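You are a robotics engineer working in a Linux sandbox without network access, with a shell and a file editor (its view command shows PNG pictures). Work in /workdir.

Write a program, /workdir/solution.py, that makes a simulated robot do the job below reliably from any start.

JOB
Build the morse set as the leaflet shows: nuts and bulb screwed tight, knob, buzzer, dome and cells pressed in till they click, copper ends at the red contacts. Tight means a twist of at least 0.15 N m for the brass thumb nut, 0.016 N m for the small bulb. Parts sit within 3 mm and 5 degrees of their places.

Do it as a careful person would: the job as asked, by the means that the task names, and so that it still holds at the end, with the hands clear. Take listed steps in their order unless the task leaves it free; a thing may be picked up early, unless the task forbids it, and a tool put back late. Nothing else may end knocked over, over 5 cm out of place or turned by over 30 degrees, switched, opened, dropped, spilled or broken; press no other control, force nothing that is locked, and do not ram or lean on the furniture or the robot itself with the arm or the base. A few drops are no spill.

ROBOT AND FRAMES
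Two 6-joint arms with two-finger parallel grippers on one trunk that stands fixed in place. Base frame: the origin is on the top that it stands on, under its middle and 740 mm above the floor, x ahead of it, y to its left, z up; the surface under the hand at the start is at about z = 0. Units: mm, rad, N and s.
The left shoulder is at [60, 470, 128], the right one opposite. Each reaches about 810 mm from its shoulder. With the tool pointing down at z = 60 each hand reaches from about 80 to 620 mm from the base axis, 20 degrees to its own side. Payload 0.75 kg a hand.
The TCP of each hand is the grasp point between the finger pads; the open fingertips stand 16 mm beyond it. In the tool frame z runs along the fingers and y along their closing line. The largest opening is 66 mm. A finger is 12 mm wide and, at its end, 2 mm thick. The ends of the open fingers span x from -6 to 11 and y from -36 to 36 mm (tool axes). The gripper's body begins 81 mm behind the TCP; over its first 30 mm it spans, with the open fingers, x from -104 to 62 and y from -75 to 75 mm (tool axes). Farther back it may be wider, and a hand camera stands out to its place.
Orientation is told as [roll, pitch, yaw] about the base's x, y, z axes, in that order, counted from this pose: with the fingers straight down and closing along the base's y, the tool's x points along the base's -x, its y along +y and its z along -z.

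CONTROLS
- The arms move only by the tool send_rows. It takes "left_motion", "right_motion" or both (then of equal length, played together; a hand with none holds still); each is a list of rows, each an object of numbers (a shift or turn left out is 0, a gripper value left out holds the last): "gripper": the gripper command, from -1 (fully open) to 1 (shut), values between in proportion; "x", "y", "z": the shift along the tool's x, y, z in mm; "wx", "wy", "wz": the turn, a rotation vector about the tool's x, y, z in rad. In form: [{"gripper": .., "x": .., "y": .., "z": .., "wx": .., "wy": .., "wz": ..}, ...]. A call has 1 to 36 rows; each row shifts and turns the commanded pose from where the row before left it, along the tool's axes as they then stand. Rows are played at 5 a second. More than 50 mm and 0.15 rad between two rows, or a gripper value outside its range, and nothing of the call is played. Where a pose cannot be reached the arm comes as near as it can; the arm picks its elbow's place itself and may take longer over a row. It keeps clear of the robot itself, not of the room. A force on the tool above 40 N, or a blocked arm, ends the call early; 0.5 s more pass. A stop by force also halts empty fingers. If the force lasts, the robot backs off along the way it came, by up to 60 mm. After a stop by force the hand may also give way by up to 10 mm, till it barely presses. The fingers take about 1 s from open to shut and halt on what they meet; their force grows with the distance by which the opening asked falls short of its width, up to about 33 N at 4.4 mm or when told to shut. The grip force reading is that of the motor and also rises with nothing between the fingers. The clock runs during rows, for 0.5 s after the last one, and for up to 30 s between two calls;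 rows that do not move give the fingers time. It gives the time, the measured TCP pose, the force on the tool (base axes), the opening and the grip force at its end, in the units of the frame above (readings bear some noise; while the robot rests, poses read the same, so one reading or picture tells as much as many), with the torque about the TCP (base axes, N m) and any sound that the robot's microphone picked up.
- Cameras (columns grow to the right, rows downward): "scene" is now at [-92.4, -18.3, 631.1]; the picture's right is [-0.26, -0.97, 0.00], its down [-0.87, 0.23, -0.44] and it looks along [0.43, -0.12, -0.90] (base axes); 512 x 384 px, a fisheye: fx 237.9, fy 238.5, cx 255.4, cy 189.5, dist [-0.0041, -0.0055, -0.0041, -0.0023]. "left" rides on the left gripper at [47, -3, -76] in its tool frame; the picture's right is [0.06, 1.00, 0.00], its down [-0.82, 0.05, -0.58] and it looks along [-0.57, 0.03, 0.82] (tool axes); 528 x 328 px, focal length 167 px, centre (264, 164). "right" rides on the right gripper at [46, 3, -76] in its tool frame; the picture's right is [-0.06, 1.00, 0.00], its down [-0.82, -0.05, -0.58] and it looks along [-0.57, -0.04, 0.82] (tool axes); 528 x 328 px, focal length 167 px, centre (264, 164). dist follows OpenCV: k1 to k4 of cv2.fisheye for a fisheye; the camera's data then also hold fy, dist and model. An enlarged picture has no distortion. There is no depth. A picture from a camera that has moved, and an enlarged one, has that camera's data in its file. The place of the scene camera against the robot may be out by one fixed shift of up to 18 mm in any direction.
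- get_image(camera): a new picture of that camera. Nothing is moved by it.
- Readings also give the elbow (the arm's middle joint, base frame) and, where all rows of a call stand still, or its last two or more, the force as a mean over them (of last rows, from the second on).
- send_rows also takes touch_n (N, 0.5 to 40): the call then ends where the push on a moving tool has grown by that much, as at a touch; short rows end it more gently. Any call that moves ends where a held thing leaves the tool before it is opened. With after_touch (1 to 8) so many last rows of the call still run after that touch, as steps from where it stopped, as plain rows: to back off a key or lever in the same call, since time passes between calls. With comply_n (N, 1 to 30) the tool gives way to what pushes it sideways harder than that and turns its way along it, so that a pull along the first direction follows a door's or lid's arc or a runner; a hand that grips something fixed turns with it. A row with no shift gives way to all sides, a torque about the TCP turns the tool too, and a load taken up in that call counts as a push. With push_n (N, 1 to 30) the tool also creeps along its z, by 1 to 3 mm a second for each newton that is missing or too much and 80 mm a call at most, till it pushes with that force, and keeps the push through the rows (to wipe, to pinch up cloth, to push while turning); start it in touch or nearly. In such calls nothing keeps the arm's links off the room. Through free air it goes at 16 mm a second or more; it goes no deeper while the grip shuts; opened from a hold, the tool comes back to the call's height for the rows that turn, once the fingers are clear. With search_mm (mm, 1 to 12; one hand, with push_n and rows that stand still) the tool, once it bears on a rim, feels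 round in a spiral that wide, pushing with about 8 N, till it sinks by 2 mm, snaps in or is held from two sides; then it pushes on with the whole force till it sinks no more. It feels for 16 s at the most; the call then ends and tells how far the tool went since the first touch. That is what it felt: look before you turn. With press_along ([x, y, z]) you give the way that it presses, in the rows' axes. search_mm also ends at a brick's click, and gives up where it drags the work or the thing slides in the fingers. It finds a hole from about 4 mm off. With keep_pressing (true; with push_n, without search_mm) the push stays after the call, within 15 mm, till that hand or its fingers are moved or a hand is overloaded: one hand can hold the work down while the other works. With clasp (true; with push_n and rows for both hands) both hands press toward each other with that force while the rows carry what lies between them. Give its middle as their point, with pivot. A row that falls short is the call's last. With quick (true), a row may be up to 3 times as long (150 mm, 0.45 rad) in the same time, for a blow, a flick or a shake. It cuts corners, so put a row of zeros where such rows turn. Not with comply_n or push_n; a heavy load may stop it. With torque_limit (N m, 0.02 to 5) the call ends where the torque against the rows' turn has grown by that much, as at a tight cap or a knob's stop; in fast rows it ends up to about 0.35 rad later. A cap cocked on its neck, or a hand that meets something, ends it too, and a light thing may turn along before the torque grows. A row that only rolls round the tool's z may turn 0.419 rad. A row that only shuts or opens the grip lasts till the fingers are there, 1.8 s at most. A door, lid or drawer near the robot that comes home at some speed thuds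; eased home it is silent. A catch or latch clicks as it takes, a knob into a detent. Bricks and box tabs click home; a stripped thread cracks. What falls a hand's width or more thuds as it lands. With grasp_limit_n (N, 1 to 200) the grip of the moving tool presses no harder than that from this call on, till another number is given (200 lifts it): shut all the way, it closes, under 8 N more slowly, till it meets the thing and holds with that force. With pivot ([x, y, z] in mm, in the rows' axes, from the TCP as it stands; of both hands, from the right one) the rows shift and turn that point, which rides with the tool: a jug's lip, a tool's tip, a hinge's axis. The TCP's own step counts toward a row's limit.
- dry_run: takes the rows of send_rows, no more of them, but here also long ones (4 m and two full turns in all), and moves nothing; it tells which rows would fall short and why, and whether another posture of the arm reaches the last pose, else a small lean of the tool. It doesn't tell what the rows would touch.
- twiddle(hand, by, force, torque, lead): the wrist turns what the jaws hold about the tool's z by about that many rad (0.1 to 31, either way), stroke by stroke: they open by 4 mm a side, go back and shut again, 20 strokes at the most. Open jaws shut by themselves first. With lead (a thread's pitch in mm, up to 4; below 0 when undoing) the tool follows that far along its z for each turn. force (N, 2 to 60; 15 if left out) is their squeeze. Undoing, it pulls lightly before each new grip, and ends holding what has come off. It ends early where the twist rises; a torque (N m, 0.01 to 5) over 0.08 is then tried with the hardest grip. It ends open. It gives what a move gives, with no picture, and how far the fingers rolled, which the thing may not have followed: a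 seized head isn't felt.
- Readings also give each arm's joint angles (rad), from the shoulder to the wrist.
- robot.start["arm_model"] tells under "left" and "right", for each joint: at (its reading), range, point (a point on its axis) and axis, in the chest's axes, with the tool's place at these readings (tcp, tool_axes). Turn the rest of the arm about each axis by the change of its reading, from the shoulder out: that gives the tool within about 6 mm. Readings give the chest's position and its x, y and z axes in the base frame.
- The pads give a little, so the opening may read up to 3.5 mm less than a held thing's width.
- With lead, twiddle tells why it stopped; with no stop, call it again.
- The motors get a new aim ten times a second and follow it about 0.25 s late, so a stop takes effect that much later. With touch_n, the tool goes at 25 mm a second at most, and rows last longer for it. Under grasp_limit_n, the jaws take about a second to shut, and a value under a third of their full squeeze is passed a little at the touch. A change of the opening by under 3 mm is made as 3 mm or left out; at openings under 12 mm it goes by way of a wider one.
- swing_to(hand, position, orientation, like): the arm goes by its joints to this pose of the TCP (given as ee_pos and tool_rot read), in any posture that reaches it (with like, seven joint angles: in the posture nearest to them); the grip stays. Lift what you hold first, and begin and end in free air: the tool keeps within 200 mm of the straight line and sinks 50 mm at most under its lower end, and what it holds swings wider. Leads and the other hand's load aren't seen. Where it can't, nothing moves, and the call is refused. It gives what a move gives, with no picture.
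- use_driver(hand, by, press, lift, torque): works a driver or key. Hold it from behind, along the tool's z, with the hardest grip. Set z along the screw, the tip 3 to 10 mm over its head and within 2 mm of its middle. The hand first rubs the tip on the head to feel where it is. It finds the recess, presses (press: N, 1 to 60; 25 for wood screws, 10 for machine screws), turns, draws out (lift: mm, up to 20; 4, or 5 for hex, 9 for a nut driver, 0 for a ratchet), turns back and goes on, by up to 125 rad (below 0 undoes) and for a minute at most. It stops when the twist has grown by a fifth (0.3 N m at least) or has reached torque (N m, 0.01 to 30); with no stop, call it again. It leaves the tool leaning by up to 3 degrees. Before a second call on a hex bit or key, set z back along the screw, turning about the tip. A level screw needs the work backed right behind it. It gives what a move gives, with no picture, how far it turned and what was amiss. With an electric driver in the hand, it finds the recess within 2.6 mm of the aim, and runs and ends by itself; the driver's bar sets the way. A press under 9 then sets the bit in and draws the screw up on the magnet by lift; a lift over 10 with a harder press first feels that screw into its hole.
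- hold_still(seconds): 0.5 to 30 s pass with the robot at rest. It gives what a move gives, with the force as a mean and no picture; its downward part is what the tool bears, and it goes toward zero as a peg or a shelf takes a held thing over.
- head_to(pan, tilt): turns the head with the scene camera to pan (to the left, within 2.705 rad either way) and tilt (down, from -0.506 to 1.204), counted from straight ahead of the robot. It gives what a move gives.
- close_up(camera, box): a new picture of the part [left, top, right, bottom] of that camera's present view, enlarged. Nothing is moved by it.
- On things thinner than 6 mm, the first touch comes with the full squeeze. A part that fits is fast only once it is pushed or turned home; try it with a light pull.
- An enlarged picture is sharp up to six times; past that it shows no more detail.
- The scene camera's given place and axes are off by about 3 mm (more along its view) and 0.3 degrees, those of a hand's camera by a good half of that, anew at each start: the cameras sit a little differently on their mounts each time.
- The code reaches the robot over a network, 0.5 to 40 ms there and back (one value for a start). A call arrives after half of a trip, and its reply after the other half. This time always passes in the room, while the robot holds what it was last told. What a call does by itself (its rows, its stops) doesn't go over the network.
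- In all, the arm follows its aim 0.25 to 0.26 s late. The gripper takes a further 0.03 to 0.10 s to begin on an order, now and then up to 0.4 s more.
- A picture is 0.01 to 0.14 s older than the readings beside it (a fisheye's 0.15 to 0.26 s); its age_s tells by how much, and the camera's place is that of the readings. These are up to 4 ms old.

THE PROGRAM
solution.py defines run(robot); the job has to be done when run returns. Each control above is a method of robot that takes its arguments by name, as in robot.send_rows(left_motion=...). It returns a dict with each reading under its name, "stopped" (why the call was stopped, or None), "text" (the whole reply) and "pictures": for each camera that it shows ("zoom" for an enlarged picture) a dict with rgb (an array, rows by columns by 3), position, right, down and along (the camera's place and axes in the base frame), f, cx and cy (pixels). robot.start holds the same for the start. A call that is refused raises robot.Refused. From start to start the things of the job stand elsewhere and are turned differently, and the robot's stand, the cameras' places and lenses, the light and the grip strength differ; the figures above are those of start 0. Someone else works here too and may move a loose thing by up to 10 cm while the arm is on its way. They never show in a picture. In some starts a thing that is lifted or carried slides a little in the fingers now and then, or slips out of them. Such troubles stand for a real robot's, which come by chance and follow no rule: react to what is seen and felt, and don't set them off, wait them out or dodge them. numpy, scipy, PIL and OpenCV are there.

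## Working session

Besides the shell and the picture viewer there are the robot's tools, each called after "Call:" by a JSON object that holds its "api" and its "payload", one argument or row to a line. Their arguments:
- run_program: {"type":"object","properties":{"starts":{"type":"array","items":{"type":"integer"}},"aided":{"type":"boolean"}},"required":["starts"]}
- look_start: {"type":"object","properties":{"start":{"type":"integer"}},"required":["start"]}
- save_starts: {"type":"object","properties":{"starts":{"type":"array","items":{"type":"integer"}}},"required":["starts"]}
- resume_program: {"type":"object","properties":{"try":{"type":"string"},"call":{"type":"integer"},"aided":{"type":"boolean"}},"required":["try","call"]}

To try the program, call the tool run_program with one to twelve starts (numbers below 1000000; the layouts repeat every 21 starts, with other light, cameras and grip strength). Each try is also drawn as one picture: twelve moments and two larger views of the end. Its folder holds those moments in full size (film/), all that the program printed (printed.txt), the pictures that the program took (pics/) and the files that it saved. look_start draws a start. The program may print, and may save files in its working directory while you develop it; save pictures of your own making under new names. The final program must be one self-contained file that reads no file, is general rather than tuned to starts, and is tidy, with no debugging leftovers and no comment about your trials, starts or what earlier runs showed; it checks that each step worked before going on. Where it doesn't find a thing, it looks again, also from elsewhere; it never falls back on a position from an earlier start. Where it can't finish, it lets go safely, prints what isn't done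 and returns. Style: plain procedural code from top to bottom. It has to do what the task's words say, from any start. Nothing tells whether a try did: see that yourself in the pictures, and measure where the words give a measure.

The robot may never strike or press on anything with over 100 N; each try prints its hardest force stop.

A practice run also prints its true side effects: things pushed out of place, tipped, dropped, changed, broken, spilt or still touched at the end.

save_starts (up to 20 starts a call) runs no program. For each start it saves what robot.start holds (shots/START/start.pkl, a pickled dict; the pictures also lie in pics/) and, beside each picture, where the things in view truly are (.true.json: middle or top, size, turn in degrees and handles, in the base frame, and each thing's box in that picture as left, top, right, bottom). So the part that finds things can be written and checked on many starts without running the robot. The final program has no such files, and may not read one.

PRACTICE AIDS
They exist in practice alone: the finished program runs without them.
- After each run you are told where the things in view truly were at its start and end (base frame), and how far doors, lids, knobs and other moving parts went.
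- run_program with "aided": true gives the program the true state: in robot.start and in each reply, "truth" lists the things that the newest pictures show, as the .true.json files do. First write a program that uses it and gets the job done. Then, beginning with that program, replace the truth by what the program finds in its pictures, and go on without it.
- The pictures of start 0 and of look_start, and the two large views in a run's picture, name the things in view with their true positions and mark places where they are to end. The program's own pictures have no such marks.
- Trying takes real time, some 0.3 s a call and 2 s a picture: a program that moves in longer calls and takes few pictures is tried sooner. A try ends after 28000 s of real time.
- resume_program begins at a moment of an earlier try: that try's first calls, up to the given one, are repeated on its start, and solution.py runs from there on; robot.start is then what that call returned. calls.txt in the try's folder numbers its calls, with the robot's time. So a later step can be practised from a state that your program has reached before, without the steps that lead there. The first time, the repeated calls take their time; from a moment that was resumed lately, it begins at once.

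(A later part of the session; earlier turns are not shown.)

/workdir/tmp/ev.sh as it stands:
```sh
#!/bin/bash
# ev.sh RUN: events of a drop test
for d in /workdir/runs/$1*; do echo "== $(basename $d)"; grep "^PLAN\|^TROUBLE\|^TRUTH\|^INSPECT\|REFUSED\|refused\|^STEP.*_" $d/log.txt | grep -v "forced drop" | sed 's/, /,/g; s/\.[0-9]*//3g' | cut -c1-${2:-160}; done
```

Call:
{"api": "run_program", "payload": {
  "starts": [22,23,24,25,26,27,28,31,32,33]
}}

```text
start 22: the program ran to its end; ended at 1160 s after 787 calls; force stops 0; side effects: none; picture: runs/051_start22/film.png
truly, at the start (base frame, mm): morse board middle [183.0, -18.0, 20.0], turned -90.0 degrees; spacer block middle [233.0, 190.0, 10.0], turned 0.0 degrees; brass strip middle [165.0, 265.0, 21.0], turned 0.0 degrees; brass thumb nut middle [153.0, 189.0, 11.0], turned 90.0 degrees; brass thumb nut middle [107.0, 189.0, 11.0], turned 90.0 degrees; round cell middle [218.0, -271.0, 17.0], turned -92.0 degrees; round cell middle [215.0, -341.0, 17.0], turned 88.0 degrees; key knob middle [62.0, 189.0, 15.0], turned 90.0 degrees; buzzer middle [143.0, -263.0, 14.0], turned 88.0 degrees; lamp dome middle [140.0, -343.0, 23.0], turned 88.0 degrees; morse set leaflet middle [415.0, -15.0, 133.0], turned -89.0 degrees; key parts tray middle [165.0, 225.0, 10.0], turned -90.0 degrees; buzzer parts tray middle [167.0, -304.0, 7.0], turned -92.0 degrees; felt disc middle [518.0, -337.0, 680.0], turned 90.0 degrees; disc board middle [590.0, -375.0, 670.0], turned 90.0 degrees; zinc disc middle [590.0, -337.0, 679.0], turned 90.0 degrees
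truly, at the end (base frame, mm): morse board middle [185.0, -16.0, 20.0], turned -94.0 degrees; spacer block middle [135.0, 54.0, 24.0], turned -94.0 degrees; brass strip middle [131.0, -7.0, 35.0], turned -95.0 degrees; brass thumb nut middle [133.0, 28.0, 39.0], turned 164.0 degrees; brass thumb nut middle [137.0, 82.0, 39.0], turned 47.0 degrees; round cell middle [227.0, 73.0, 34.0], turned -94.0 degrees; round cell middle [223.0, 15.0, 34.0], turned -94.0 degrees; key knob middle [123.0, -97.0, 42.0], turned -6.0 degrees; buzzer middle [223.0, -47.0, 28.0], turned 82.0 degrees; lamp dome middle [219.0, -111.0, 41.0], turned 25.0 degrees; orange t-shirt middle [289.0, 547.0, 31.0], its own corners (two of the hem, then the upper outer ends) [[321.0, 558.0, 9.0], [295.0, 565.0, 1.0], [231.0, 633.0, 1.0], [316.0, 447.0, 2.0]], the middle of its top edge [245.0, 530.0, 2.0], 21% lying open; buzzer parts tray middle [167.0, -304.0, 7.0], turned -92.0 degrees; key parts tray middle [165.0, 225.0, 10.0], turned -90.0 degrees; tape measure middle [650.0, -530.0, 33.0], turned -70.0 degrees; magnifying glass middle [630.0, 560.0, 9.0], turned -65.0 degrees; offcut bin middle [620.0, -680.0, 63.0], turned -90.0 degrees
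nut 1: the nut is not where it was
cell 1: stopped in row 22 (left hand): the held thing left the tool; the commanded pose is now the measured one
The morse set is built.

start 23: the program ran to its end; ended at 997 s after 618 calls; force stops 0; side effects: none; picture: runs/051_start23/film.png
truly, at the start (base frame, mm): morse board middle [159.0, -10.0, 20.0], turned -89.0 degrees; spacer block middle [231.0, 191.0, 10.0], turned 1.0 degrees; brass strip middle [162.0, 265.0, 21.0], turned 1.0 degrees; brass thumb nut middle [151.0, 189.0, 11.0], turned 91.0 degrees; brass thumb nut middle [105.0, 188.0, 11.0], turned 91.0 degrees; round cell middle [227.0, -235.0, 17.0], turned -92.0 degrees; round cell middle [224.0, -305.0, 17.0], turned 88.0 degrees; key knob middle [60.0, 188.0, 15.0], turned 91.0 degrees; buzzer middle [152.0, -227.0, 14.0], turned 88.0 degrees; lamp dome middle [149.0, -307.0, 23.0], turned 88.0 degrees; morse set leaflet middle [435.0, -4.0, 133.0], turned -90.0 degrees; buzzer parts tray middle [176.0, -268.0, 7.0], turned -92.0 degrees; key parts tray middle [163.0, 225.0, 10.0], turned -89.0 degrees
truly, at the end (base frame, mm): morse board middle [161.0, -10.0, 20.0], turned -92.0 degrees; spacer block middle [109.0, 60.0, 24.0], turned -92.0 degrees; brass strip middle [106.0, -4.0, 35.0], turned -93.0 degrees; brass thumb nut middle [110.0, 87.0, 39.0], turned 170.0 degrees; brass thumb nut middle [108.0, 32.0, 39.0], turned 169.0 degrees; round cell middle [199.0, 80.0, 34.0], turned -92.0 degrees; round cell middle [197.0, 22.0, 34.0], turned -92.0 degrees; key knob middle [102.0, -94.0, 42.0], turned 118.0 degrees; buzzer middle [200.0, -40.0, 28.0], turned 87.0 degrees; lamp dome middle [198.0, -104.0,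 41.0], turned 84.0 degrees; orange t-shirt middle [289.0, 547.0, 31.0], its own corners (two of the hem, then the upper outer ends) [[321.0, 558.0, 9.0], [295.0, 565.0, 1.0], [231.0, 633.0, 1.0], [316.0, 447.0, 2.0]], the middle of its top edge [245.0, 530.0, 2.0], 21% lying open; buzzer parts tray middle [176.0, -268.0, 7.0], turned -92.0 degrees; key parts tray middle [163.0, 225.0, 10.0], turned -89.0 degrees; tape measure middle [650.0, -530.0, 33.0], turned -70.0 degrees; magnifying glass middle [630.0, 560.0, 9.0], turned -65.0 degrees; offcut bin middle [620.0, -680.0, 63.0], turned -90.0 degrees
nut 2: stopped in row 5 (left hand): the held thing left the tool; the commanded pose is now the measured one
The morse set is built.

start 24: the program ran to its end; ended at 1213 s after 743 calls; force stops 0; side effects: none; picture: runs/051_start24/film.png
truly, at the start (base frame, mm): morse board middle [158.0, -11.0, 20.0], turned -85.0 degrees; spacer block middle [236.0, 201.0, 10.0], turned 1.0 degrees; brass strip middle [167.0, 275.0, 21.0], turned 1.0 degrees; brass thumb nut middle [156.0, 199.0, 11.0], turned 91.0 degrees; brass thumb nut middle [110.0, 198.0, 11.0], turned 91.0 degrees; round cell middle [227.0, -265.0, 17.0], turned -95.0 degrees; round cell middle [220.0, -335.0, 17.0], turned 85.0 degrees; key knob middle [65.0, 197.0, 15.0], turned 91.0 degrees; buzzer middle [152.0, -253.0, 14.0], turned 85.0 degrees; lamp dome middle [145.0, -333.0, 23.0], turned 85.0 degrees; orange t-shirt middle [289.0, 547.0, 31.0], its own corners (two of the hem, then the upper outer ends) [[321.0, 558.0, 9.0], [295.0, 565.0, 1.0], [231.0, 633.0, 1.0], [316.0, 447.0, 2.0]], the middle of its top edge [245.0, 530.0, 2.0], 21% lying open; morse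 set leaflet middle [448.0, -119.0, 133.0], turned -80.0 degrees; buzzer parts tray middle [174.0, -295.0, 7.0], turned -95.0 degrees; magnifying glass middle [630.0, 560.0, 9.0], turned -65.0 degrees; tape measure middle [650.0, -530.0, 33.0], turned -70.0 degrees; key parts tray middle [167.0, 235.0, 10.0], turned -89.0 degrees
truly, at the end (base frame, mm): morse board middle [162.0, 7.0, 20.0], turned -93.0 degrees; spacer block middle [111.0, 77.0, 24.0], turned -93.0 degrees; brass strip middle [107.0, 15.0, 35.0], turned -93.0 degrees; brass thumb nut middle [109.0, 50.0, 39.0], turned 95.0 degrees; brass thumb nut middle [112.0, 105.0, 39.0], turned 170.0 degrees; round cell middle [201.0, 97.0, 34.0], turned -93.0 degrees; round cell middle [199.0, 39.0, 34.0], turned -93.0 degrees; key knob middle [102.0, -75.0, 42.0], turned 28.0 degrees; buzzer middle [201.0, -23.0, 28.0], turned 83.0 degrees; lamp dome middle [198.0, -87.0, 41.0], turned 26.0 degrees; orange t-shirt middle [289.0, 547.0, 31.0], its own corners (two of the hem, then the upper outer ends) [[321.0, 558.0, 9.0], [295.0, 565.0, 1.0], [231.0, 633.0, 1.0], [316.0, 447.0, 2.0]], the middle of its top edge [245.0, 530.0, 2.0], 21% lying open; buzzer parts tray middle [174.0, -295.0, 7.0], turned -95.0 degrees; key parts tray middle [167.0, 235.0, 10.0], turned -89.0 degrees; tape measure middle [650.0, -530.0, 33.0], turned -70.0 degrees; morse set leaflet middle [448.0, -119.0, 133.0], turned -80.0 degrees; magnifying glass middle [630.0, 560.0, 9.0], turned -65.0 degrees
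strip: stopped in row 18 (left hand): the held thing left the tool; the commanded pose is now the measured one
strip: the strip is not in the fingers
nut 2: no nut is in sight
The morse set is built.

start 25: the program ran to its end; ended at 1019 s after 634 calls; force stops 0; side effects: none; picture: runs/051_start25/film.png
truly, at the start (base frame, mm): morse board middle [177.0, -18.0, 20.0], turned -94.0 degrees; spacer block middle [245.0, 194.0, 10.0], turned 1.0 degrees; brass strip middle [175.0, 268.0, 21.0], turned 1.0 degrees; brass thumb nut middle [165.0, 192.0, 11.0], turned 91.0 degrees; brass thumb nut middle [119.0, 191.0, 11.0], turned 91.0 degrees; round cell middle [220.0, -255.0, 17.0], turned -88.0 degrees; round cell middle [222.0, -325.0, 17.0], turned 92.0 degrees; key knob middle [74.0, 190.0, 15.0], turned 91.0 degrees; buzzer middle [145.0, -252.0, 14.0], turned 92.0 degrees; lamp dome middle [147.0, -332.0, 23.0], turned 92.0 degrees; morse set leaflet middle [457.0, -56.0, 133.0], turned -93.0 degrees; key parts tray middle [176.0, 228.0, 10.0], turned -89.0 degrees; buzzer parts tray middle [171.0, -292.0, 7.0], turned -88.0 degrees
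truly, at the end (base frame, mm): morse board middle [173.0, -13.0, 20.0], turned -100.0 degrees; spacer block middle [132.0, 63.0, 24.0], turned 80.0 degrees; brass strip middle [120.0, 2.0, 35.0], turned -101.0 degrees; brass thumb nut middle [136.0, 91.0, 39.0], turned 164.0 degrees; brass thumb nut middle [126.0, 36.0, 39.0], turned 163.0 degrees; round cell middle [224.0, 72.0, 34.0], turned -100.0 degrees; round cell middle [214.0, 14.0, 34.0], turned -100.0 degrees; key knob middle [104.0, -86.0, 42.0], turned 111.0 degrees; buzzer middle [208.0, -47.0, 28.0], turned 85.0 degrees; lamp dome middle [196.0, -110.0, 41.0], turned 24.0 degrees; orange t-shirt middle [289.0, 547.0, 31.0], its own corners (two of the hem, then the upper outer ends) [[321.0, 558.0, 9.0], [295.0, 565.0, 1.0], [231.0, 633.0, 1.0], [316.0, 447.0, 2.0]], the middle of its top edge [245.0, 530.0, 2.0], 21% lying open; buzzer parts tray middle [171.0, -292.0, 7.0], turned -88.0 degrees; key parts tray middle [176.0, 228.0, 10.0], turned -89.0 degrees; magnifying glass middle [630.0, 560.0, 9.0], turned -65.0 degrees; tape measure middle [650.0, -530.0, 33.0], turned -70.0 degrees; offcut bin middle [620.0, -680.0, 63.0], turned -90.0 degrees
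The morse set is built.

start 26: the program ran to its end; ended at 1420 s after 893 calls; force stops 0; side effects: none; picture: runs/051_start26/film.png
truly, at the start (base frame, mm): morse board middle [179.0, -48.0, 20.0], turned -84.0 degrees; spacer block middle [237.0, 202.0, 10.0], turned 3.0 degrees; brass strip middle [165.0, 273.0, 21.0], turned 3.0 degrees; brass thumb nut middle [157.0, 197.0, 11.0], turned 93.0 degrees; brass thumb nut middle [111.0, 195.0, 11.0], turned 93.0 degrees; round cell middle [224.0, -258.0, 17.0], turned -93.0 degrees; round cell middle [220.0, -328.0, 17.0], turned 87.0 degrees; key knob middle [66.0, 192.0, 15.0], turned 93.0 degrees; buzzer middle [149.0, -249.0, 14.0], turned 87.0 degrees; lamp dome middle [145.0, -329.0, 23.0], turned 87.0 degrees; orange t-shirt middle [289.0, 547.0, 31.0], its own corners (two of the hem, then the upper outer ends) [[321.0, 558.0, 9.0], [295.0, 565.0, 1.0], [231.0, 633.0, 1.0], [316.0, 447.0, 2.0]], the middle of its top edge [245.0, 530.0, 2.0], 21% lying open; morse set leaflet middle [422.0, -126.0, 133.0], turned -87.0 degrees; buzzer parts tray middle [172.0, -290.0, 7.0], turned -93.0 degrees; magnifying glass middle [630.0, 560.0, 9.0], turned -65.0 degrees; tape measure middle [650.0, -530.0, 33.0], turned -70.0 degrees; disc board middle [590.0, -375.0, 670.0], turned 90.0 degrees
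truly, at the end (base frame, mm): morse board middle [181.0, -34.0, 20.0], turned -93.0 degrees; spacer block middle [131.0, 36.0, 24.0], turned -94.0 degrees; brass strip middle [126.0, -26.0, 35.0], turned -94.0 degrees; brass thumb nut middle [132.0, 64.0, 39.0], turned 169.0 degrees; brass thumb nut middle [129.0, 9.0, 39.0], turned 169.0 degrees; round cell middle [222.0, 55.0, 34.0], turned -93.0 degrees; round cell middle [218.0, -3.0, 34.0], turned -93.0 degrees; key knob middle [120.0, -116.0, 42.0], turned -32.0 degrees; buzzer middle [220.0, -65.0, 28.0], turned 83.0 degrees; small bulb middle [216.0, -129.0, 37.0], turned 143.0 degrees; lamp dome middle [216.0, -129.0, 41.0], turned 101.0 degrees; orange t-shirt middle [289.0, 547.0, 31.0], its own corners (two of the hem, then the upper outer ends) [[321.0, 558.0, 9.0], [295.0, 565.0, 1.0], [231.0, 633.0, 1.0], [316.0, 447.0, 2.0]], the middle of its top edge [245.0, 530.0, 2.0], 21% lying open; buzzer parts tray middle [172.0, -290.0, 7.0], turned -93.0 degrees; key parts tray middle [167.0, 233.0, 10.0], turned -87.0 degrees; morse set leaflet middle [422.0, -126.0, 133.0], turned -87.0 degrees; tape measure middle [650.0, -530.0, 33.0], turned -70.0 degrees
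knob: the knob does not go on
knob: the knob does not go on
knob: the knob does not go on
The morse set is built.

start 27: the program ran to its end; ended at 1055 s after 658 calls; force stops 0; side effects: none; picture: runs/051_start27/film.png
truly, at the start (base frame, mm): morse board middle [180.0, -16.0, 20.0], turned -83.0 degrees; spacer block middle [241.0, 189.0, 10.0], turned -2.0 degrees; brass strip middle [175.0, 266.0, 21.0], turned -2.0 degrees; brass thumb nut middle [161.0, 190.0, 11.0], turned 88.0 degrees; brass thumb nut middle [115.0, 191.0, 11.0], turned 88.0 degrees; round cell middle [225.0, -240.0, 17.0], turned -97.0 degrees; round cell middle [217.0, -310.0, 17.0], turned 83.0 degrees; key knob middle [70.0, 192.0, 15.0], turned 88.0 degrees; buzzer middle [151.0, -227.0, 14.0], turned 83.0 degrees; lamp dome middle [142.0, -306.0, 23.0], turned 83.0 degrees; morse set leaflet middle [452.0, 26.0, 133.0], turned -98.0 degrees; buzzer parts tray middle [171.0, -269.0, 7.0], turned -97.0 degrees; key parts tray middle [174.0, 226.0, 10.0], turned -92.0 degrees; tape measure middle [650.0, -530.0, 33.0], turned -70.0 degrees
truly, at the end (base frame, mm): morse board middle [178.0, -9.0, 20.0], turned -88.0 degrees; brass strip middle [122.0, -5.0, 35.0], turned -89.0 degrees; brass thumb nut middle [120.0, 85.0, 39.0], turned 155.0 degrees; brass thumb nut middle [122.0, 30.0, 39.0], turned 152.0 degrees; round cell middle [211.0, 84.0, 34.0], turned -88.0 degrees; round cell middle [212.0, 26.0, 34.0], turned -88.0 degrees; key knob middle [123.0, -95.0, 42.0], turned -2.0 degrees; buzzer middle [219.0, -36.0, 28.0], turned 85.0 degrees; lamp dome middle [221.0, -100.0, 41.0], turned 42.0 degrees; orange t-shirt middle [289.0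, 547.0, 31.0], its own corners (two of the hem, then the upper outer ends) [[321.0, 558.0, 9.0], [295.0, 565.0, 1.0], [231.0, 633.0, 1.0], [316.0, 447.0, 2.0]], the middle of its top edge [245.0, 530.0, 2.0], 21% lying open; buzzer parts tray middle [171.0, -269.0, 7.0], turned -97.0 degrees; key parts tray middle [174.0, 226.0, 10.0], turned -92.0 degrees; magnifying glass middle [630.0, 560.0, 9.0], turned -65.0 degrees; tape measure middle [650.0, -530.0, 33.0], turned -70.0 degrees; offcut bin middle [620.0, -680.0, 63.0], turned -90.0 degrees
The morse set is built.

start 28: the program ran to its end; ended at 1728 s after 1190 calls; force stops 0; side effects: none; picture: runs/051_start28/film.png
truly, at the start (base frame, mm): morse board middle [182.0, -27.0, 20.0], turned -84.0 degrees; spacer block middle [241.0, 198.0, 10.0], turned 1.0 degrees; brass strip middle [171.0, 271.0, 21.0], turned 1.0 degrees; brass thumb nut middle [161.0, 195.0, 11.0], turned 91.0 degrees; brass thumb nut middle [115.0, 194.0, 11.0], turned 91.0 degrees; round cell middle [219.0, -256.0, 17.0], turned -87.0 degrees; round cell middle [223.0, -326.0, 17.0], turned 93.0 degrees; key knob middle [70.0, 193.0, 15.0], turned 91.0 degrees; buzzer middle [144.0, -255.0, 14.0], turned 93.0 degrees; lamp dome middle [148.0, -335.0, 23.0], turned 93.0 degrees; morse set leaflet middle [427.0, -141.0, 133.0], turned -98.0 degrees; key parts tray middle [172.0, 231.0, 10.0], turned -89.0 degrees; buzzer parts tray middle [171.0, -293.0, 7.0], turned -87.0 degrees
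truly, at the end (base frame, mm): morse board middle [175.0, -14.0, 20.0], turned -90.0 degrees; spacer block middle [119.0, 53.0, 24.0], turned -89.0 degrees; brass strip middle [120.0, -9.0, 35.0], turned -90.0 degrees; brass thumb nut middle [119.0, 80.0, 39.0], turned 161.0 degrees; brass thumb nut middle [120.0, 25.0, 39.0], turned -125.0 degrees; round cell middle [209.0, 78.0, 34.0], turned -90.0 degrees; round cell middle [210.0, 20.0, 34.0], turned -89.0 degrees; key knob middle [119.0, -99.0, 42.0], turned 1.0 degrees; buzzer middle [215.0, -42.0, 28.0], turned 94.0 degrees; lamp dome middle [216.0, -106.0, 41.0], turned 61.0 degrees; orange t-shirt middle [289.0, 547.0, 31.0], its own corners (two of the hem, then the upper outer ends) [[321.0, 558.0, 9.0], [295.0, 565.0, 1.0], [231.0, 633.0, 1.0], [316.0, 447.0, 2.0]], the middle of its top edge [245.0, 530.0, 2.0], 21% lying open; buzzer parts tray middle [171.0, -293.0, 7.0], turned -87.0 degrees; key parts tray middle [172.0, 231.0, 10.0], turned -89.0 degrees; morse set leaflet middle [427.0, -141.0, 133.0], turned -98.0 degrees; tape measure middle [650.0, -530.0, 33.0], turned -70.0 degrees; magnifying glass middle [630.0, 560.0, 9.0], turned -65.0 degrees
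nut 2: stopped in row 18 (left hand): the held thing left the tool; the commanded pose is now the measured one
nut 2: stopped in row 9 (left hand): the held thing left the tool; the commanded pose is now the measured one
nut 2: the nut does not get tight
cell 1: stopped in row 8 (right hand): the held thing left the tool; the commanded pose is now the measured one
The morse set is built.

start 31: the program ran to its end; ended at 1104 s after 726 calls; force stops 0; side effects: none; picture: runs/051_start31/film.png
truly, at the start (base frame, mm): morse board middle [180.0, -28.0, 20.0], turned -73.0 degrees; spacer block middle [240.0, 198.0, 10.0], turned -1.0 degrees; brass strip middle [174.0, 274.0, 21.0], turned -1.0 degrees; brass thumb nut middle [160.0, 198.0, 11.0], turned 89.0 degrees; brass thumb nut middle [114.0, 199.0, 11.0], turned 89.0 degrees; round cell middle [218.0, -265.0, 17.0], turned -91.0 degrees; round cell middle [217.0, -335.0, 17.0], turned 89.0 degrees; key knob middle [69.0, 200.0, 15.0], turned 89.0 degrees; buzzer middle [143.0, -259.0, 14.0], turned 89.0 degrees; lamp dome middle [142.0, -339.0, 23.0], turned 89.0 degrees; morse set leaflet middle [448.0, 65.0, 133.0], turned -88.0 degrees; key parts tray middle [173.0, 234.0, 10.0], turned -91.0 degrees; buzzer parts tray middle [167.0, -299.0, 7.0], turned -91.0 degrees; tape measure middle [650.0, -530.0, 33.0], turned -70.0 degrees
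truly, at the end (base frame, mm): morse board middle [185.0, -18.0, 20.0], turned -78.0 degrees; spacer block middle [117.0, 38.0, 24.0], turned -78.0 degrees; brass strip middle [130.0, -24.0, 35.0], turned -78.0 degrees; brass thumb nut middle [111.0, 64.0, 39.0], turned 147.0 degrees; brass thumb nut middle [122.0, 10.0, 39.0], turned 151.0 degrees; round cell middle [200.0, 80.0, 34.0], turned -78.0 degrees; round cell middle [212.0, 23.0, 34.0], turned -78.0 degrees; key knob middle [148.0, -113.0, 42.0], turned 9.0 degrees; buzzer middle [230.0, -37.0, 28.0], turned 102.0 degrees; lamp dome middle [243.0, -99.0, 41.0], turned 40.0 degrees; orange t-shirt middle [289.0, 547.0, 31.0], its own corners (two of the hem, then the upper outer ends) [[321.0, 558.0, 9.0], [295.0, 565.0, 1.0], [231.0, 633.0, 1.0], [316.0, 447.0, 2.0]], the middle of its top edge [245.0, 530.0, 2.0], 21% lying open; buzzer parts tray middle [167.0, -299.0, 7.0], turned -91.0 degrees; key parts tray middle [173.0, 234.0, 10.0], turned -91.0 degrees; tape measure middle [650.0, -530.0, 33.0], turned -70.0 degrees; offcut bin middle [620.0, -680.0, 63.0], turned -90.0 degrees; magnifying glass middle [630.0, 560.0, 9.0], turned -65.0 degrees
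The morse set is built.

start 32: the program ran to its end; ended at 1135 s after 705 calls; force stops 0; side effects: none; picture: runs/051_start32/film.png
truly, at the start (base frame, mm): morse board middle [173.0, -27.0, 20.0], turned -86.0 degrees; spacer block middle [233.0, 190.0, 10.0], turned 0.0 degrees; brass strip middle [165.0, 265.0, 21.0], turned 0.0 degrees; brass thumb nut middle [153.0, 189.0, 11.0], turned 90.0 degrees; brass thumb nut middle [107.0, 189.0, 11.0], turned 90.0 degrees; round cell middle [222.0, -245.0, 17.0], turned -93.0 degrees; round cell middle [218.0, -315.0, 17.0], turned 87.0 degrees; key knob middle [62.0, 189.0, 15.0], turned 90.0 degrees; buzzer middle [147.0, -237.0, 14.0], turned 87.0 degrees; lamp dome middle [143.0, -317.0, 23.0], turned 87.0 degrees; morse set leaflet middle [422.0, 58.0, 133.0], turned -89.0 degrees; key parts tray middle [165.0, 225.0, 10.0], turned -90.0 degrees; tape measure middle [650.0, -530.0, 33.0], turned -70.0 degrees; buzzer parts tray middle [170.0, -278.0, 7.0], turned -93.0 degrees; offcut bin middle [620.0, -680.0, 63.0], turned -90.0 degrees; felt disc middle [518.0, -337.0, 680.0], turned 90.0 degrees
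truly, at the end (base frame, mm): morse board middle [166.0, -12.0, 20.0], turned -93.0 degrees; spacer block middle [115.0, 59.0, 24.0], turned 87.0 degrees; brass strip middle [111.0, -5.0, 35.0], turned -94.0 degrees; brass thumb nut middle [116.0, 86.0, 39.0], turned 169.0 degrees; brass thumb nut middle [113.0, 31.0, 39.0], turned 152.0 degrees; round cell middle [206.0, 78.0, 34.0], turned -93.0 degrees; round cell middle [203.0, 20.0, 34.0], turned -93.0 degrees; key knob middle [105.0, -94.0, 42.0], turned -5.0 degrees; buzzer middle [204.0, -42.0, 28.0], turned 84.0 degrees; lamp dome middle [201.0, -106.0, 41.0], turned 54.0 degrees; orange t-shirt middle [289.0, 547.0, 31.0], its own corners (two of the hem, then the upper outer ends) [[321.0, 558.0, 9.0], [295.0, 565.0, 1.0], [231.0, 633.0, 1.0], [316.0, 447.0, 2.0]], the middle of its top edge [245.0, 530.0, 2.0], 21% lying open; buzzer parts tray middle [170.0, -278.0, 7.0], turned -93.0 degrees; key parts tray middle [165.0, 225.0, 10.0], turned -90.0 degrees; magnifying glass middle [630.0, 560.0, 9.0], turned -65.0 degrees; tape measure middle [650.0, -530.0, 33.0], turned -70.0 degrees; offcut bin middle [620.0, -680.0, 63.0], turned -90.0 degrees
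spacer: the spacer is not where it was
The morse set is built.

start 33: the program ran to its end; ended at 1003 s after 628 calls; force stops 0; side effects: none; picture: runs/051_start33/film.png
truly, at the start (base frame, mm): morse board middle [170.0, -7.0, 20.0], turned -94.0 degrees; spacer block middle [233.0, 190.0, 10.0], turned 0.0 degrees; brass strip middle [165.0, 265.0, 21.0], turned 0.0 degrees; brass thumb nut middle [153.0, 189.0, 11.0], turned 90.0 degrees; brass thumb nut middle [107.0, 189.0, 11.0], turned 90.0 degrees; round cell middle [224.0, -256.0, 17.0], turned -93.0 degrees; round cell middle [220.0, -326.0, 17.0], turned 87.0 degrees; key knob middle [62.0, 189.0, 15.0], turned 90.0 degrees; buzzer middle [150.0, -247.0, 14.0], turned 87.0 degrees; lamp dome middle [145.0, -327.0, 23.0], turned 87.0 degrees; orange t-shirt middle [289.0, 547.0, 31.0], its own corners (two of the hem, then the upper outer ends) [[321.0, 558.0, 9.0], [295.0, 565.0, 1.0], [231.0, 633.0, 1.0], [316.0, 447.0, 2.0]], the middle of its top edge [245.0, 530.0, 2.0], 21% lying open; buzzer parts tray middle [172.0, -288.0, 7.0], turned -93.0 degrees; magnifying glass middle [630.0, 560.0, 9.0], turned -65.0 degrees; morse set leaflet middle [440.0, 35.0, 133.0], turned -95.0 degrees; key parts tray middle [165.0, 225.0, 10.0], turned -90.0 degrees
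truly, at the end (base frame, mm): morse board middle [171.0, -8.0, 20.0], turned -97.0 degrees; spacer block middle [125.0, 65.0, 24.0], turned 83.0 degrees; brass strip middle [117.0, 4.0, 35.0], turned -98.0 degrees; brass thumb nut middle [128.0, 93.0, 39.0], turned 160.0 degrees; brass thumb nut middle [121.0, 38.0, 39.0], turned 159.0 degrees; round cell middle [217.0, 79.0, 34.0], turned -97.0 degrees; round cell middle [210.0, 21.0, 34.0], turned -97.0 degrees; key knob middle [105.0, -86.0, 42.0], turned 22.0 degrees; buzzer middle [207.0, -41.0, 28.0], turned 79.0 degrees; lamp dome middle [200.0, -104.0, 41.0], turned 19.0 degrees; orange t-shirt middle [289.0, 547.0, 31.0], its own corners (two of the hem, then the upper outer ends) [[321.0, 558.0, 9.0], [295.0, 565.0, 1.0], [231.0, 633.0, 1.0], [316.0, 447.0, 2.0]], the middle of its top edge [245.0, 530.0, 2.0], 21% lying open; buzzer parts tray middle [172.0, -288.0, 7.0], turned -93.0 degrees; key parts tray middle [165.0, 225.0, 10.0], turned -90.0 degrees; magnifying glass middle [630.0, 560.0, 9.0], turned -65.0 degrees; tape measure middle [650.0, -530.0, 33.0], turned -70.0 degrees; offcut bin middle [620.0, -680.0, 63.0], turned -90.0 degrees
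The morse set is built.
```

```bash
cd /workdir; cat tmp/k2.py | head -30; python tmp/k2.py '051*' knob buzzer | cut -c1-220 | head -70
```

```text
import re,glob,sys,numpy as np
step,nxt=sys.argv[2],sys.argv[3]
for run in sorted(glob.glob('/workdir/runs/'+sys.argv[1])):
    log=open(run+'/log.txt').read()
    if 'STEP '+step not in log: continue
    t=log[log.index('STEP '+step):]; t=t[:t.index('STEP '+nxt)] if 'STEP '+nxt in t else t
    out=[run[-7:]]; held=None; prev=''
    for l in t.split('\n'):
        if l.startswith('KNOB SEAT'): out.append('seat'+l[9:].replace(' ',''))
        if l.startswith('PLAN') and 'direct' in l: out.append(l.split()[2][0]+l[l.index('['):].replace(' ',''))
        if l.startswith('  held'): held=eval(l[6:].replace('] [','],['))
        if l.startswith('  off seat'): off=eval(l[10:]); 
        if l.startswith('  off seat') and off[2]<6: out.append('IN(%.1f,%.1f,%.1f t%.0f)'%(*off[:3],held[1][1]))
        if l.startswith('  error ') and held and prev.count('send_rows') and 'off seat' in prev2: e=eval(l[7:]); out.append('(%.1f,%.1f,%.0f t%.0f)'%(*e,held[1][1]))
        if l.startswith('  fitted'): out.append('fit(%.1f,%.1f,%.1f)'%tuple(eval(l[8:])[:3]))
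        if l.startswith('TROUBLE'): out.append('T')
        prev2,prev=prev,l
    print(' '.join(out))
start22 seat[84.6,-56.63,31.0] r[-3.18,-63.76]tilt[0.0,0.0]grip[0.0,0.0,15.5]28.5 (-0.0,0.7,5 t0) (-0.2,-0.5,0 t0) IN(-0.2,0.3,2.7 t0) fit(-0.3,0.2,2.1)
start23 seat[84.96,-55.08,31.0] l[-0.08,28.35]tilt[0.0,0.0]grip[0.0,0.0,15.5]28.5 (-0.4,0.3,-0 t-1) IN(-0.3,0.4,4.7 t-1) (-0.8,-0.2,3 t-1) IN(-0.2,0.3,2.8 t-1) fit(-0.5,0.1,0.9)
start24 seat[84.85,-54.99,31.0] l[0.26,-63.87]tilt[0.0,0.0]grip[0.0,0.0,15.5]28.5 (1.1,-0.5,5 t0) (-0.7,0.0,0 t0) IN(-0.4,-0.1,3.4 t0) fit(-0.6,-0.4,0.8)
start25 seat[84.98,-54.42,31.0] l[-0.31,21.31]tilt[0.0,0.0]grip[0.0,0.0,15.5]28.5 (-0.2,-0.4,6 t-1) (-0.2,-0.0,1 t-1) IN(-0.2,0.4,4.3 t-1) fit(-0.1,0.3,0.2)
start26 seat[84.69,-55.3,31.0] r[-3.78,-64.1]tilt[0.0,0.0]grip[0.0,0.0,15.5]28.5 (-1.5,2.2,5 t0) (-1.3,0.7,4 t0) (-0.1,0.3,5 t-0) (-0.3,0.0,5 t-0) (-0.1,-0.1,5 t-0) (-0.5,1.0,5 t-0) T (-1.8,2.2,6 t-0) (-0.2,1.9,7 t-3) (-
start27 seat[84.77,-56.53,31.0] r[1.19,-59.61]tilt[0.0,0.0]grip[0.0,0.0,15.5]28.5 (-0.5,0.5,1 t0) IN(-0.7,-0.1,2.5 t0) fit(-0.5,-0.5,1.5)
start28 seat[84.43,-55.36,31.0] r[-0.2,-60.78]tilt[0.0,0.0]grip[0.0,0.0,15.5]28.5 (0.5,1.0,6 t-0) (-0.5,0.2,3 t-0) IN(-0.3,-0.8,2.0 t-0) fit(-0.4,-0.9,0.9)
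start31 seat[85.23,-55.32,31.0] r[10.18,-49.96]tilt[0.0,0.0]grip[0.0,0.0,15.5]28.5 (0.2,0.2,4 t0) (0.1,-0.5,-1 t0) IN(0.0,0.4,2.5 t0) fit(-0.4,0.1,1.4)
start32 seat[85.12,-55.31,31.0] r[-2.4,-62.77]tilt[0.0,0.0]grip[0.0,0.0,15.5]28.5 (0.1,0.2,4 t-0) (0.2,0.8,4 t-0) (-0.8,-0.5,1 t-0) IN(0.0,-0.7,3.0 t-0) fit(-0.2,-1.2,1.0)
start33 seat[85.0,-55.02,31.0] l[1.33,-66.01]tilt[0.0,0.0]grip[0.0,0.0,15.5]28.5 (-0.9,0.1,-1 t0) IN(-0.4,-0.5,1.3 t0) fit(-0.7,-0.8,0.6)
```

```bash
cd /workdir && tmp/ev.sh 051_start28 | sed -n 4,22p; tmp/ev.sh 051_start24 | sed -n 2,16p;  tmp/ev.sh 051_start22 | sed -n 4,22p
```

```text
PLAN nut 1 left direct True 18 yaw [-0.62,66.48] tilt [0,0] grip [0,0,9] 24
PLAN nut 2 left direct True 18 yaw [-0.19,65.72] tilt [0,0] grip [0,0,9] 24
TROUBLE nut 2 stopped in row 18 (left hand): the held thing left the tool; the commanded pose is now the measured one call 216
INSPECT nut 0.565 [109.72,230,11] [-125,0,0]
PLAN nut 2 left direct True 18 yaw [54.09,65.8] tilt [0,0] grip [0,0,9] 24
TROUBLE nut 2 stopped in row 9 (left hand): the held thing left the tool; the commanded pose is now the measured one call 251
INSPECT nut 0.603 [113.88,226,12] [-110,179,0]
PLAN nut 2 left relay 89 False 2 yaw [129.82,35.78] tilt [49,40] grip [0,0,6] 24
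INSPECT nut 0.53 [175.89,-34,30] [-144,90,0]
PLAN nut 2 right relay 0 False 6 yaw [-144.11,95.93] tilt [40,50] grip [0,0,9] 24
INSPECT nut 0.701 [175.27,-36,26] [-123,0,0]
PLAN nut 2 left direct True 18 yaw [116.56,65.45] tilt [0,0] grip [0,0,9] 24
TROUBLE nut 2 the nut does not get tight call 766
PLAN knob left relay 0 True 6 yaw [-0.09,-30.2] tilt [0,0] grip [0,0,15] 28
PLAN knob right direct True 18 yaw [-0.2,-60.78] tilt [0,0] grip [0,0,15] 28
PLAN buzzer right direct True 18 yaw [-0.62,-1.15] tilt [0,0] grip [0,0,12] 28
PLAN bulb right direct True 18 yaw [-0.01,58.93] tilt [0,0] grip [0,0,21] 12
PLAN dome right direct True 18 yaw [32.2,0.01] tilt [0,0] grip [0,0,21] 28
PLAN cell 1 right relay 0 True 6 yaw [2.58,-0.21] tilt [0,0] grip [0,0,0] 24
PLAN spacer left direct True 6 yaw [1.32,-84.49] tilt [0,0] grip [0,0,6] 20
PLAN strip left direct True 18 yaw [1.22,-84.49] tilt [0,0] grip [-6,0,-4] 18
TROUBLE strip stopped in row 18 (left hand): the held thing left the tool; the commanded pose is now the measured one call 79
INSPECT strip 0.703 [152.4,201,23] [-30,-0,19]
PLAN strip left relay 0 False 6 yaw [149.3,0.96] tilt [19,0] grip [25,0,0] 18
TROUBLE strip the strip is not in the fingers call 114
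INSPECT strip 0.526 [156.34,209,23] [-23,-0,0]
PLAN strip left direct True 6 yaw [-23.97,-84.41] tilt [0,0] grip [-6,0,-4] 18
PLAN nut 1 left direct True 18 yaw [0.1,65.44] tilt [0,0] grip [0,0,9] 24
TROUBLE nut 2 no nut is in sight call 288
INSPECT nut 0.632 [163.87,204,12] [134,0,0]
PLAN nut 2 left direct True 18 yaw [74.77,62.01] tilt [0,0] grip [0,0,9] 24
PLAN knob left direct True 18 yaw [0.26,-63.87] tilt [0,0] grip [0,0,15] 28
PLAN buzzer right direct True 18 yaw [-1.03,-3.69] tilt [0,0] grip [0,0,12] 28
PLAN bulb right direct True 18 yaw [-0.34,56.41] tilt [0,0] grip [0,0,21] 12
PLAN nut 1 left direct True 18 yaw [-0.82,60.38] tilt [0,0] grip [0,0,9] 24
TROUBLE nut 1 the nut is not where it was call 93
INSPECT nut 0.66 [107.6,189,11] [-42,0,0]
PLAN nut 1 left direct True 18 yaw [47.31,60.17] tilt [0,0] grip [0,0,9] 24
INSPECT nut 0.698 [246.83,206,11] [-149,0,0]
PLAN nut 2 left direct True 18 yaw [0.91,58.78] tilt [0,0] grip [0,0,9] 24
PLAN knob left relay 0 True 6 yaw [0.54,-33.18] tilt [0,0] grip [0,0,15] 28
PLAN knob right direct True 18 yaw [-3.18,-63.76] tilt [0,0] grip [0,0,15] 28
PLAN buzzer right direct True 18 yaw [-0.19,-3.23] tilt [0,0] grip [0,0,12] 28
PLAN bulb right direct True 18 yaw [59.07,56.76] tilt [0,0] grip [0,0,21] 12
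PLAN dome right direct True 6 yaw [59.25,-3.53] tilt [0,0] grip [0,0,21] 28
PLAN cell 1 right relay 0 True 6 yaw [-2.43,-3.8] tilt [0,0] grip [0,0,0] 24
PLAN cell 1 left direct True 18 yaw [-3.8,-3.8] tilt [0,0] grip [0,0,0] 24
TROUBLE cell 1 stopped in row 22 (left hand): the held thing left the tool; the commanded pose is now the measured one call 687
INSPECT cell 0.726 [171.8,-28,30] [-4,-0,0]
PLAN cell 1 left direct True 18 yaw [-4.03,-3.43] tilt [0,0] grip [0,0,0] 24
INSPECT cell 0.772 [216.14,-338,17] [177,-0,-0]
PLAN cell 2 right direct True 18 yaw [-2.19,176.39] tilt [0,0] grip [0,0,0] 24
```

```bash
cd /workdir && python tmp/k2.py '051_start26' knob buzzer | fold -w 200; awk '/PLAN nut 2 left direct True 18 yaw \[116/,/STEP knob/' runs/051_start28/log.txt | grep "fitted\|stroke\|twist\|off seat\|held\|TROUBLE" | sed 's/, /,/g' | cut -c1-110 | awk 'NR<24 || NR%6<2 || /TROUB|    twist/' | head -90
```

```text
start26 seat[84.69,-55.3,31.0] r[-3.78,-64.1]tilt[0.0,0.0]grip[0.0,0.0,15.5]28.5 (-1.5,2.2,5 t0) (-1.3,0.7,4 t0) (-0.1,0.3,5 t-0) (-0.3,0.0,5 t-0) (-0.1,-0.1,5 t-0) (-0.5,1.0,5 t-0) T (-1.8,2.2,6 t-0)
 (-0.2,1.9,7 t-3) (-0.6,2.6,7 t-3) (-0.4,2.6,7 t-3) (-0.2,1.2,8 t-3) (-0.1,3.3,7 t-3) T (-1.6,3.1,6 t-3) (2.0,0.3,1 t-3) IN(1.3,5.1,3.0 t-3) (-0.6,1.4,5 t-3) (-0.4,0.6,3 t-7) (-0.2,0.5,3 t-7) IN(0.0,3
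.7,3.9 t-7) (-0.2,-0.7,2 t-7) IN(-0.8,-0.7,5.2 t-7) T seat[84.68,-55.31,31.0] (-0.3,0.6,1 t40) r[-174.45,-64.32]tilt[0.0,0.0]grip[0.0,0.0,15.5]28.5 (0.1,1.8,5 t0) (-1.1,-0.1,0 t0) IN(-0.5,-0.4,2.1 t0)
 fit(-0.8,-0.9,0.9)
  held [2.77,0.04,24.89] [0.09,1.4,-0.12]
  off seat [-1.17,3.01,16.53,-0.05,1.39,-0.55]
  held [2.75,0.04,24.91] [0.13,1.4,-0.13]
  off seat [1.04,0.06,13.34,-0.33,-0.05,-0.09]
  held [2.83,0.02,24.96] [0.17,1.47,-0.13]
  off seat [-0.0,-0.2,4.94,-0.11,0.12,-0.16]
strokes 1.143 [np.float64(1.2000000000000002),np.float64(-2.4)]
  fitted [1.93,-0.81,6.11,0.74,-0.74,-0.0]
  stroke twist 0.054 True [187.1,-22.95,-1.48]
  fitted [1.52,-0.38,4.97,-0.33,-0.93,-0.19]
  stroke twist 0.082 True [185.6,-21.82,-1.49]
  fitted [1.3,-0.97,4.91,-2.29,0.04,0.02]
  stroke twist 0.081 True [184.63,-21.27,-1.5]
  fitted [1.67,-0.82,4.82,0.0,-0.15,0.07]
  stroke twist 0.087 True [184.2,-21.14,-1.5]
  fitted [2.06,-0.72,4.65,0.05,-0.32,-0.04]
  stroke twist 0.065 True [183.06,-20.51,-1.51]
  fitted [2.22,-0.79,4.49,0.24,-0.16,-0.05]
  stroke twist 0.027 True [182.27,-19.42,-1.52]
  fitted [1.81,-0.56,3.37,0.65,1.19,0.03]
  stroke twist 0.064 True [181.38,-19.17,-1.53]
  fitted [1.77,-0.4,2.62,0.48,-0.3,0.05]
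  stroke twist 0.043 True [180.89,-18.01,-1.54]
  fitted [1.99,-0.71,2.91,0.43,0.5,0.1]
  stroke twist 0.048 True [179.9,-16.88,-1.55]
    twist 0.235 24.1 [0.24,-0.03,0.2]
    twist 0.249 24.1 [0.39,-0.04,0.29]
    twist 0.178 24.1 [0.05,-0.04,0.14]
    twist 0.134 24.1 [-0.22,-0.14,0.14]
    twist 0.214 24.1 [-0.26,-0.14,0.19]
    twist 0.251 24.1 [-0.26,-0.1,0.23]
    twist 0.183 24.1 [0.29,-0.03,0.16]
    twist 0.154 24.4 [0.27,0.01,0.16]
  fitted [1.12,-0.75,1.14,-2.67,-0.4,0.05]
    twist 0.157 24.1 [0.22,-0.01,0.14]
    twist 0.222 24.1 [0.32,-0.01,0.23]
    twist 0.211 24.1 [-0.09,-0.01,0.19]
    twist 0.113 24.1 [-0.16,-0.01,0.17]
    twist 0.186 24.1 [-0.23,-0.11,0.14]
    twist 0.255 24.1 [-0.27,-0.08,0.23]
    twist 0.221 24.1 [0.24,-0.04,0.2]
    twist 0.215 24.1 [0.25,-0.01,0.2]
  fitted [0.39,-0.15,0.17,-0.55,-0.82,0.05]
  stroke twist 0.031 False [179.04,-14.66,-1.57]
    twist 0.177 24.1 [0.28,0.02,0.14]
    twist 0.203 24.1 [0.16,-0.05,0.24]
    twist 0.196 24.1 [-0.07,-0.16,0.19]
    twist 0.177 24.1 [0.1,-0.13,0.14]
    twist 0.179 24.1 [0.01,-0.05,0.13]
    twist 0.236 24.1 [0.32,-0.05,0.2]
    twist 0.247 24.1 [0.4,-0.05,0.25]
    twist 0.177 24.1 [0.08,-0.09,0.19]
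  stroke twist 0.024 False [178.91,-14.61,-1.57]
  fitted [-0.29,-0.64,0.56,-1.82,0.54,-0.02]
    twist 0.105 24.1 [0.14,-0.01,0.07]
    twist 0.176 24.1 [0.33,-0.01,0.19]
    twist 0.241 24.1 [-0.06,-0.11,0.2]
    twist 0.15 24.1 [-0.2,-0.12,0.1]
    twist 0.123 24.1 [0.29,-0.03,0.16]
    twist 0.198 24.1 [0.32,0.0,0.2]
    twist 0.201 24.1 [-0.2,-0.13,0.22]
    twist 0.173 24.4 [0.13,-0.08,0.17]
  fitted [-0.33,-0.62,0.51,-1.84,0.59,0.08]
    twist 0.158 24.1 [-0.07,-0.06,0.11]
    twist 0.207 24.1 [-0.19,-0.08,0.18]
    twist 0.243 24.1 [-0.12,-0.09,0.28]
    twist 0.18 24.1 [-0.21,-0.06,0.16]
    twist 0.163 24.1 [-0.26,-0.09,0.14]
    twist 0.206 24.1 [0.27,-0.04,0.19]
    twist 0.245 24.1 [-0.31,-0.07,0.27]
    twist 0.139 24.1 [0.17,-0.04,0.16]
    twist 0.135 24.1 [0.27,0.02,0.1]
    twist 0.182 24.1 [0.28,-0.01,0.15]
    twist 0.237 24.1 [0.14,0.0,0.23]
    twist 0.154 24.1 [0.02,-0.03,0.15]
    twist 0.101 24.1 [-0.02,-0.05,0.06]
    twist 0.168 24.1 [-0.22,-0.1,0.19]
    twist 0.229 24.1 [-0.25,-0.12,0.26]
    twist 0.173 24.1 [-0.25,-0.14,0.2]
    twist 0.184 24.1 [0.34,0.01,0.14]
    twist 0.176 24.1 [0.27,-0.02,0.16]
    twist 0.188 24.1 [0.31,-0.01,0.23]
    twist 0.226 24.1 [-0.09,-0.19,0.18]
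    twist 0.16 24.1 [-0.13,-0.13,0.17]
    twist 0.151 24.1 [-0.22,-0.18,0.16]
    twist 0.223 24.1 [0.3,-0.03,0.2]
    twist 0.216 24.1 [0.36,-0.13,0.21]
  fitted [0.76,-0.54,0.74,-2.46,-0.17,-0.0]
    twist 0.164 24.1 [0.37,0.01,0.17]
    twist 0.171 24.1 [0.15,-0.06,0.11]
```

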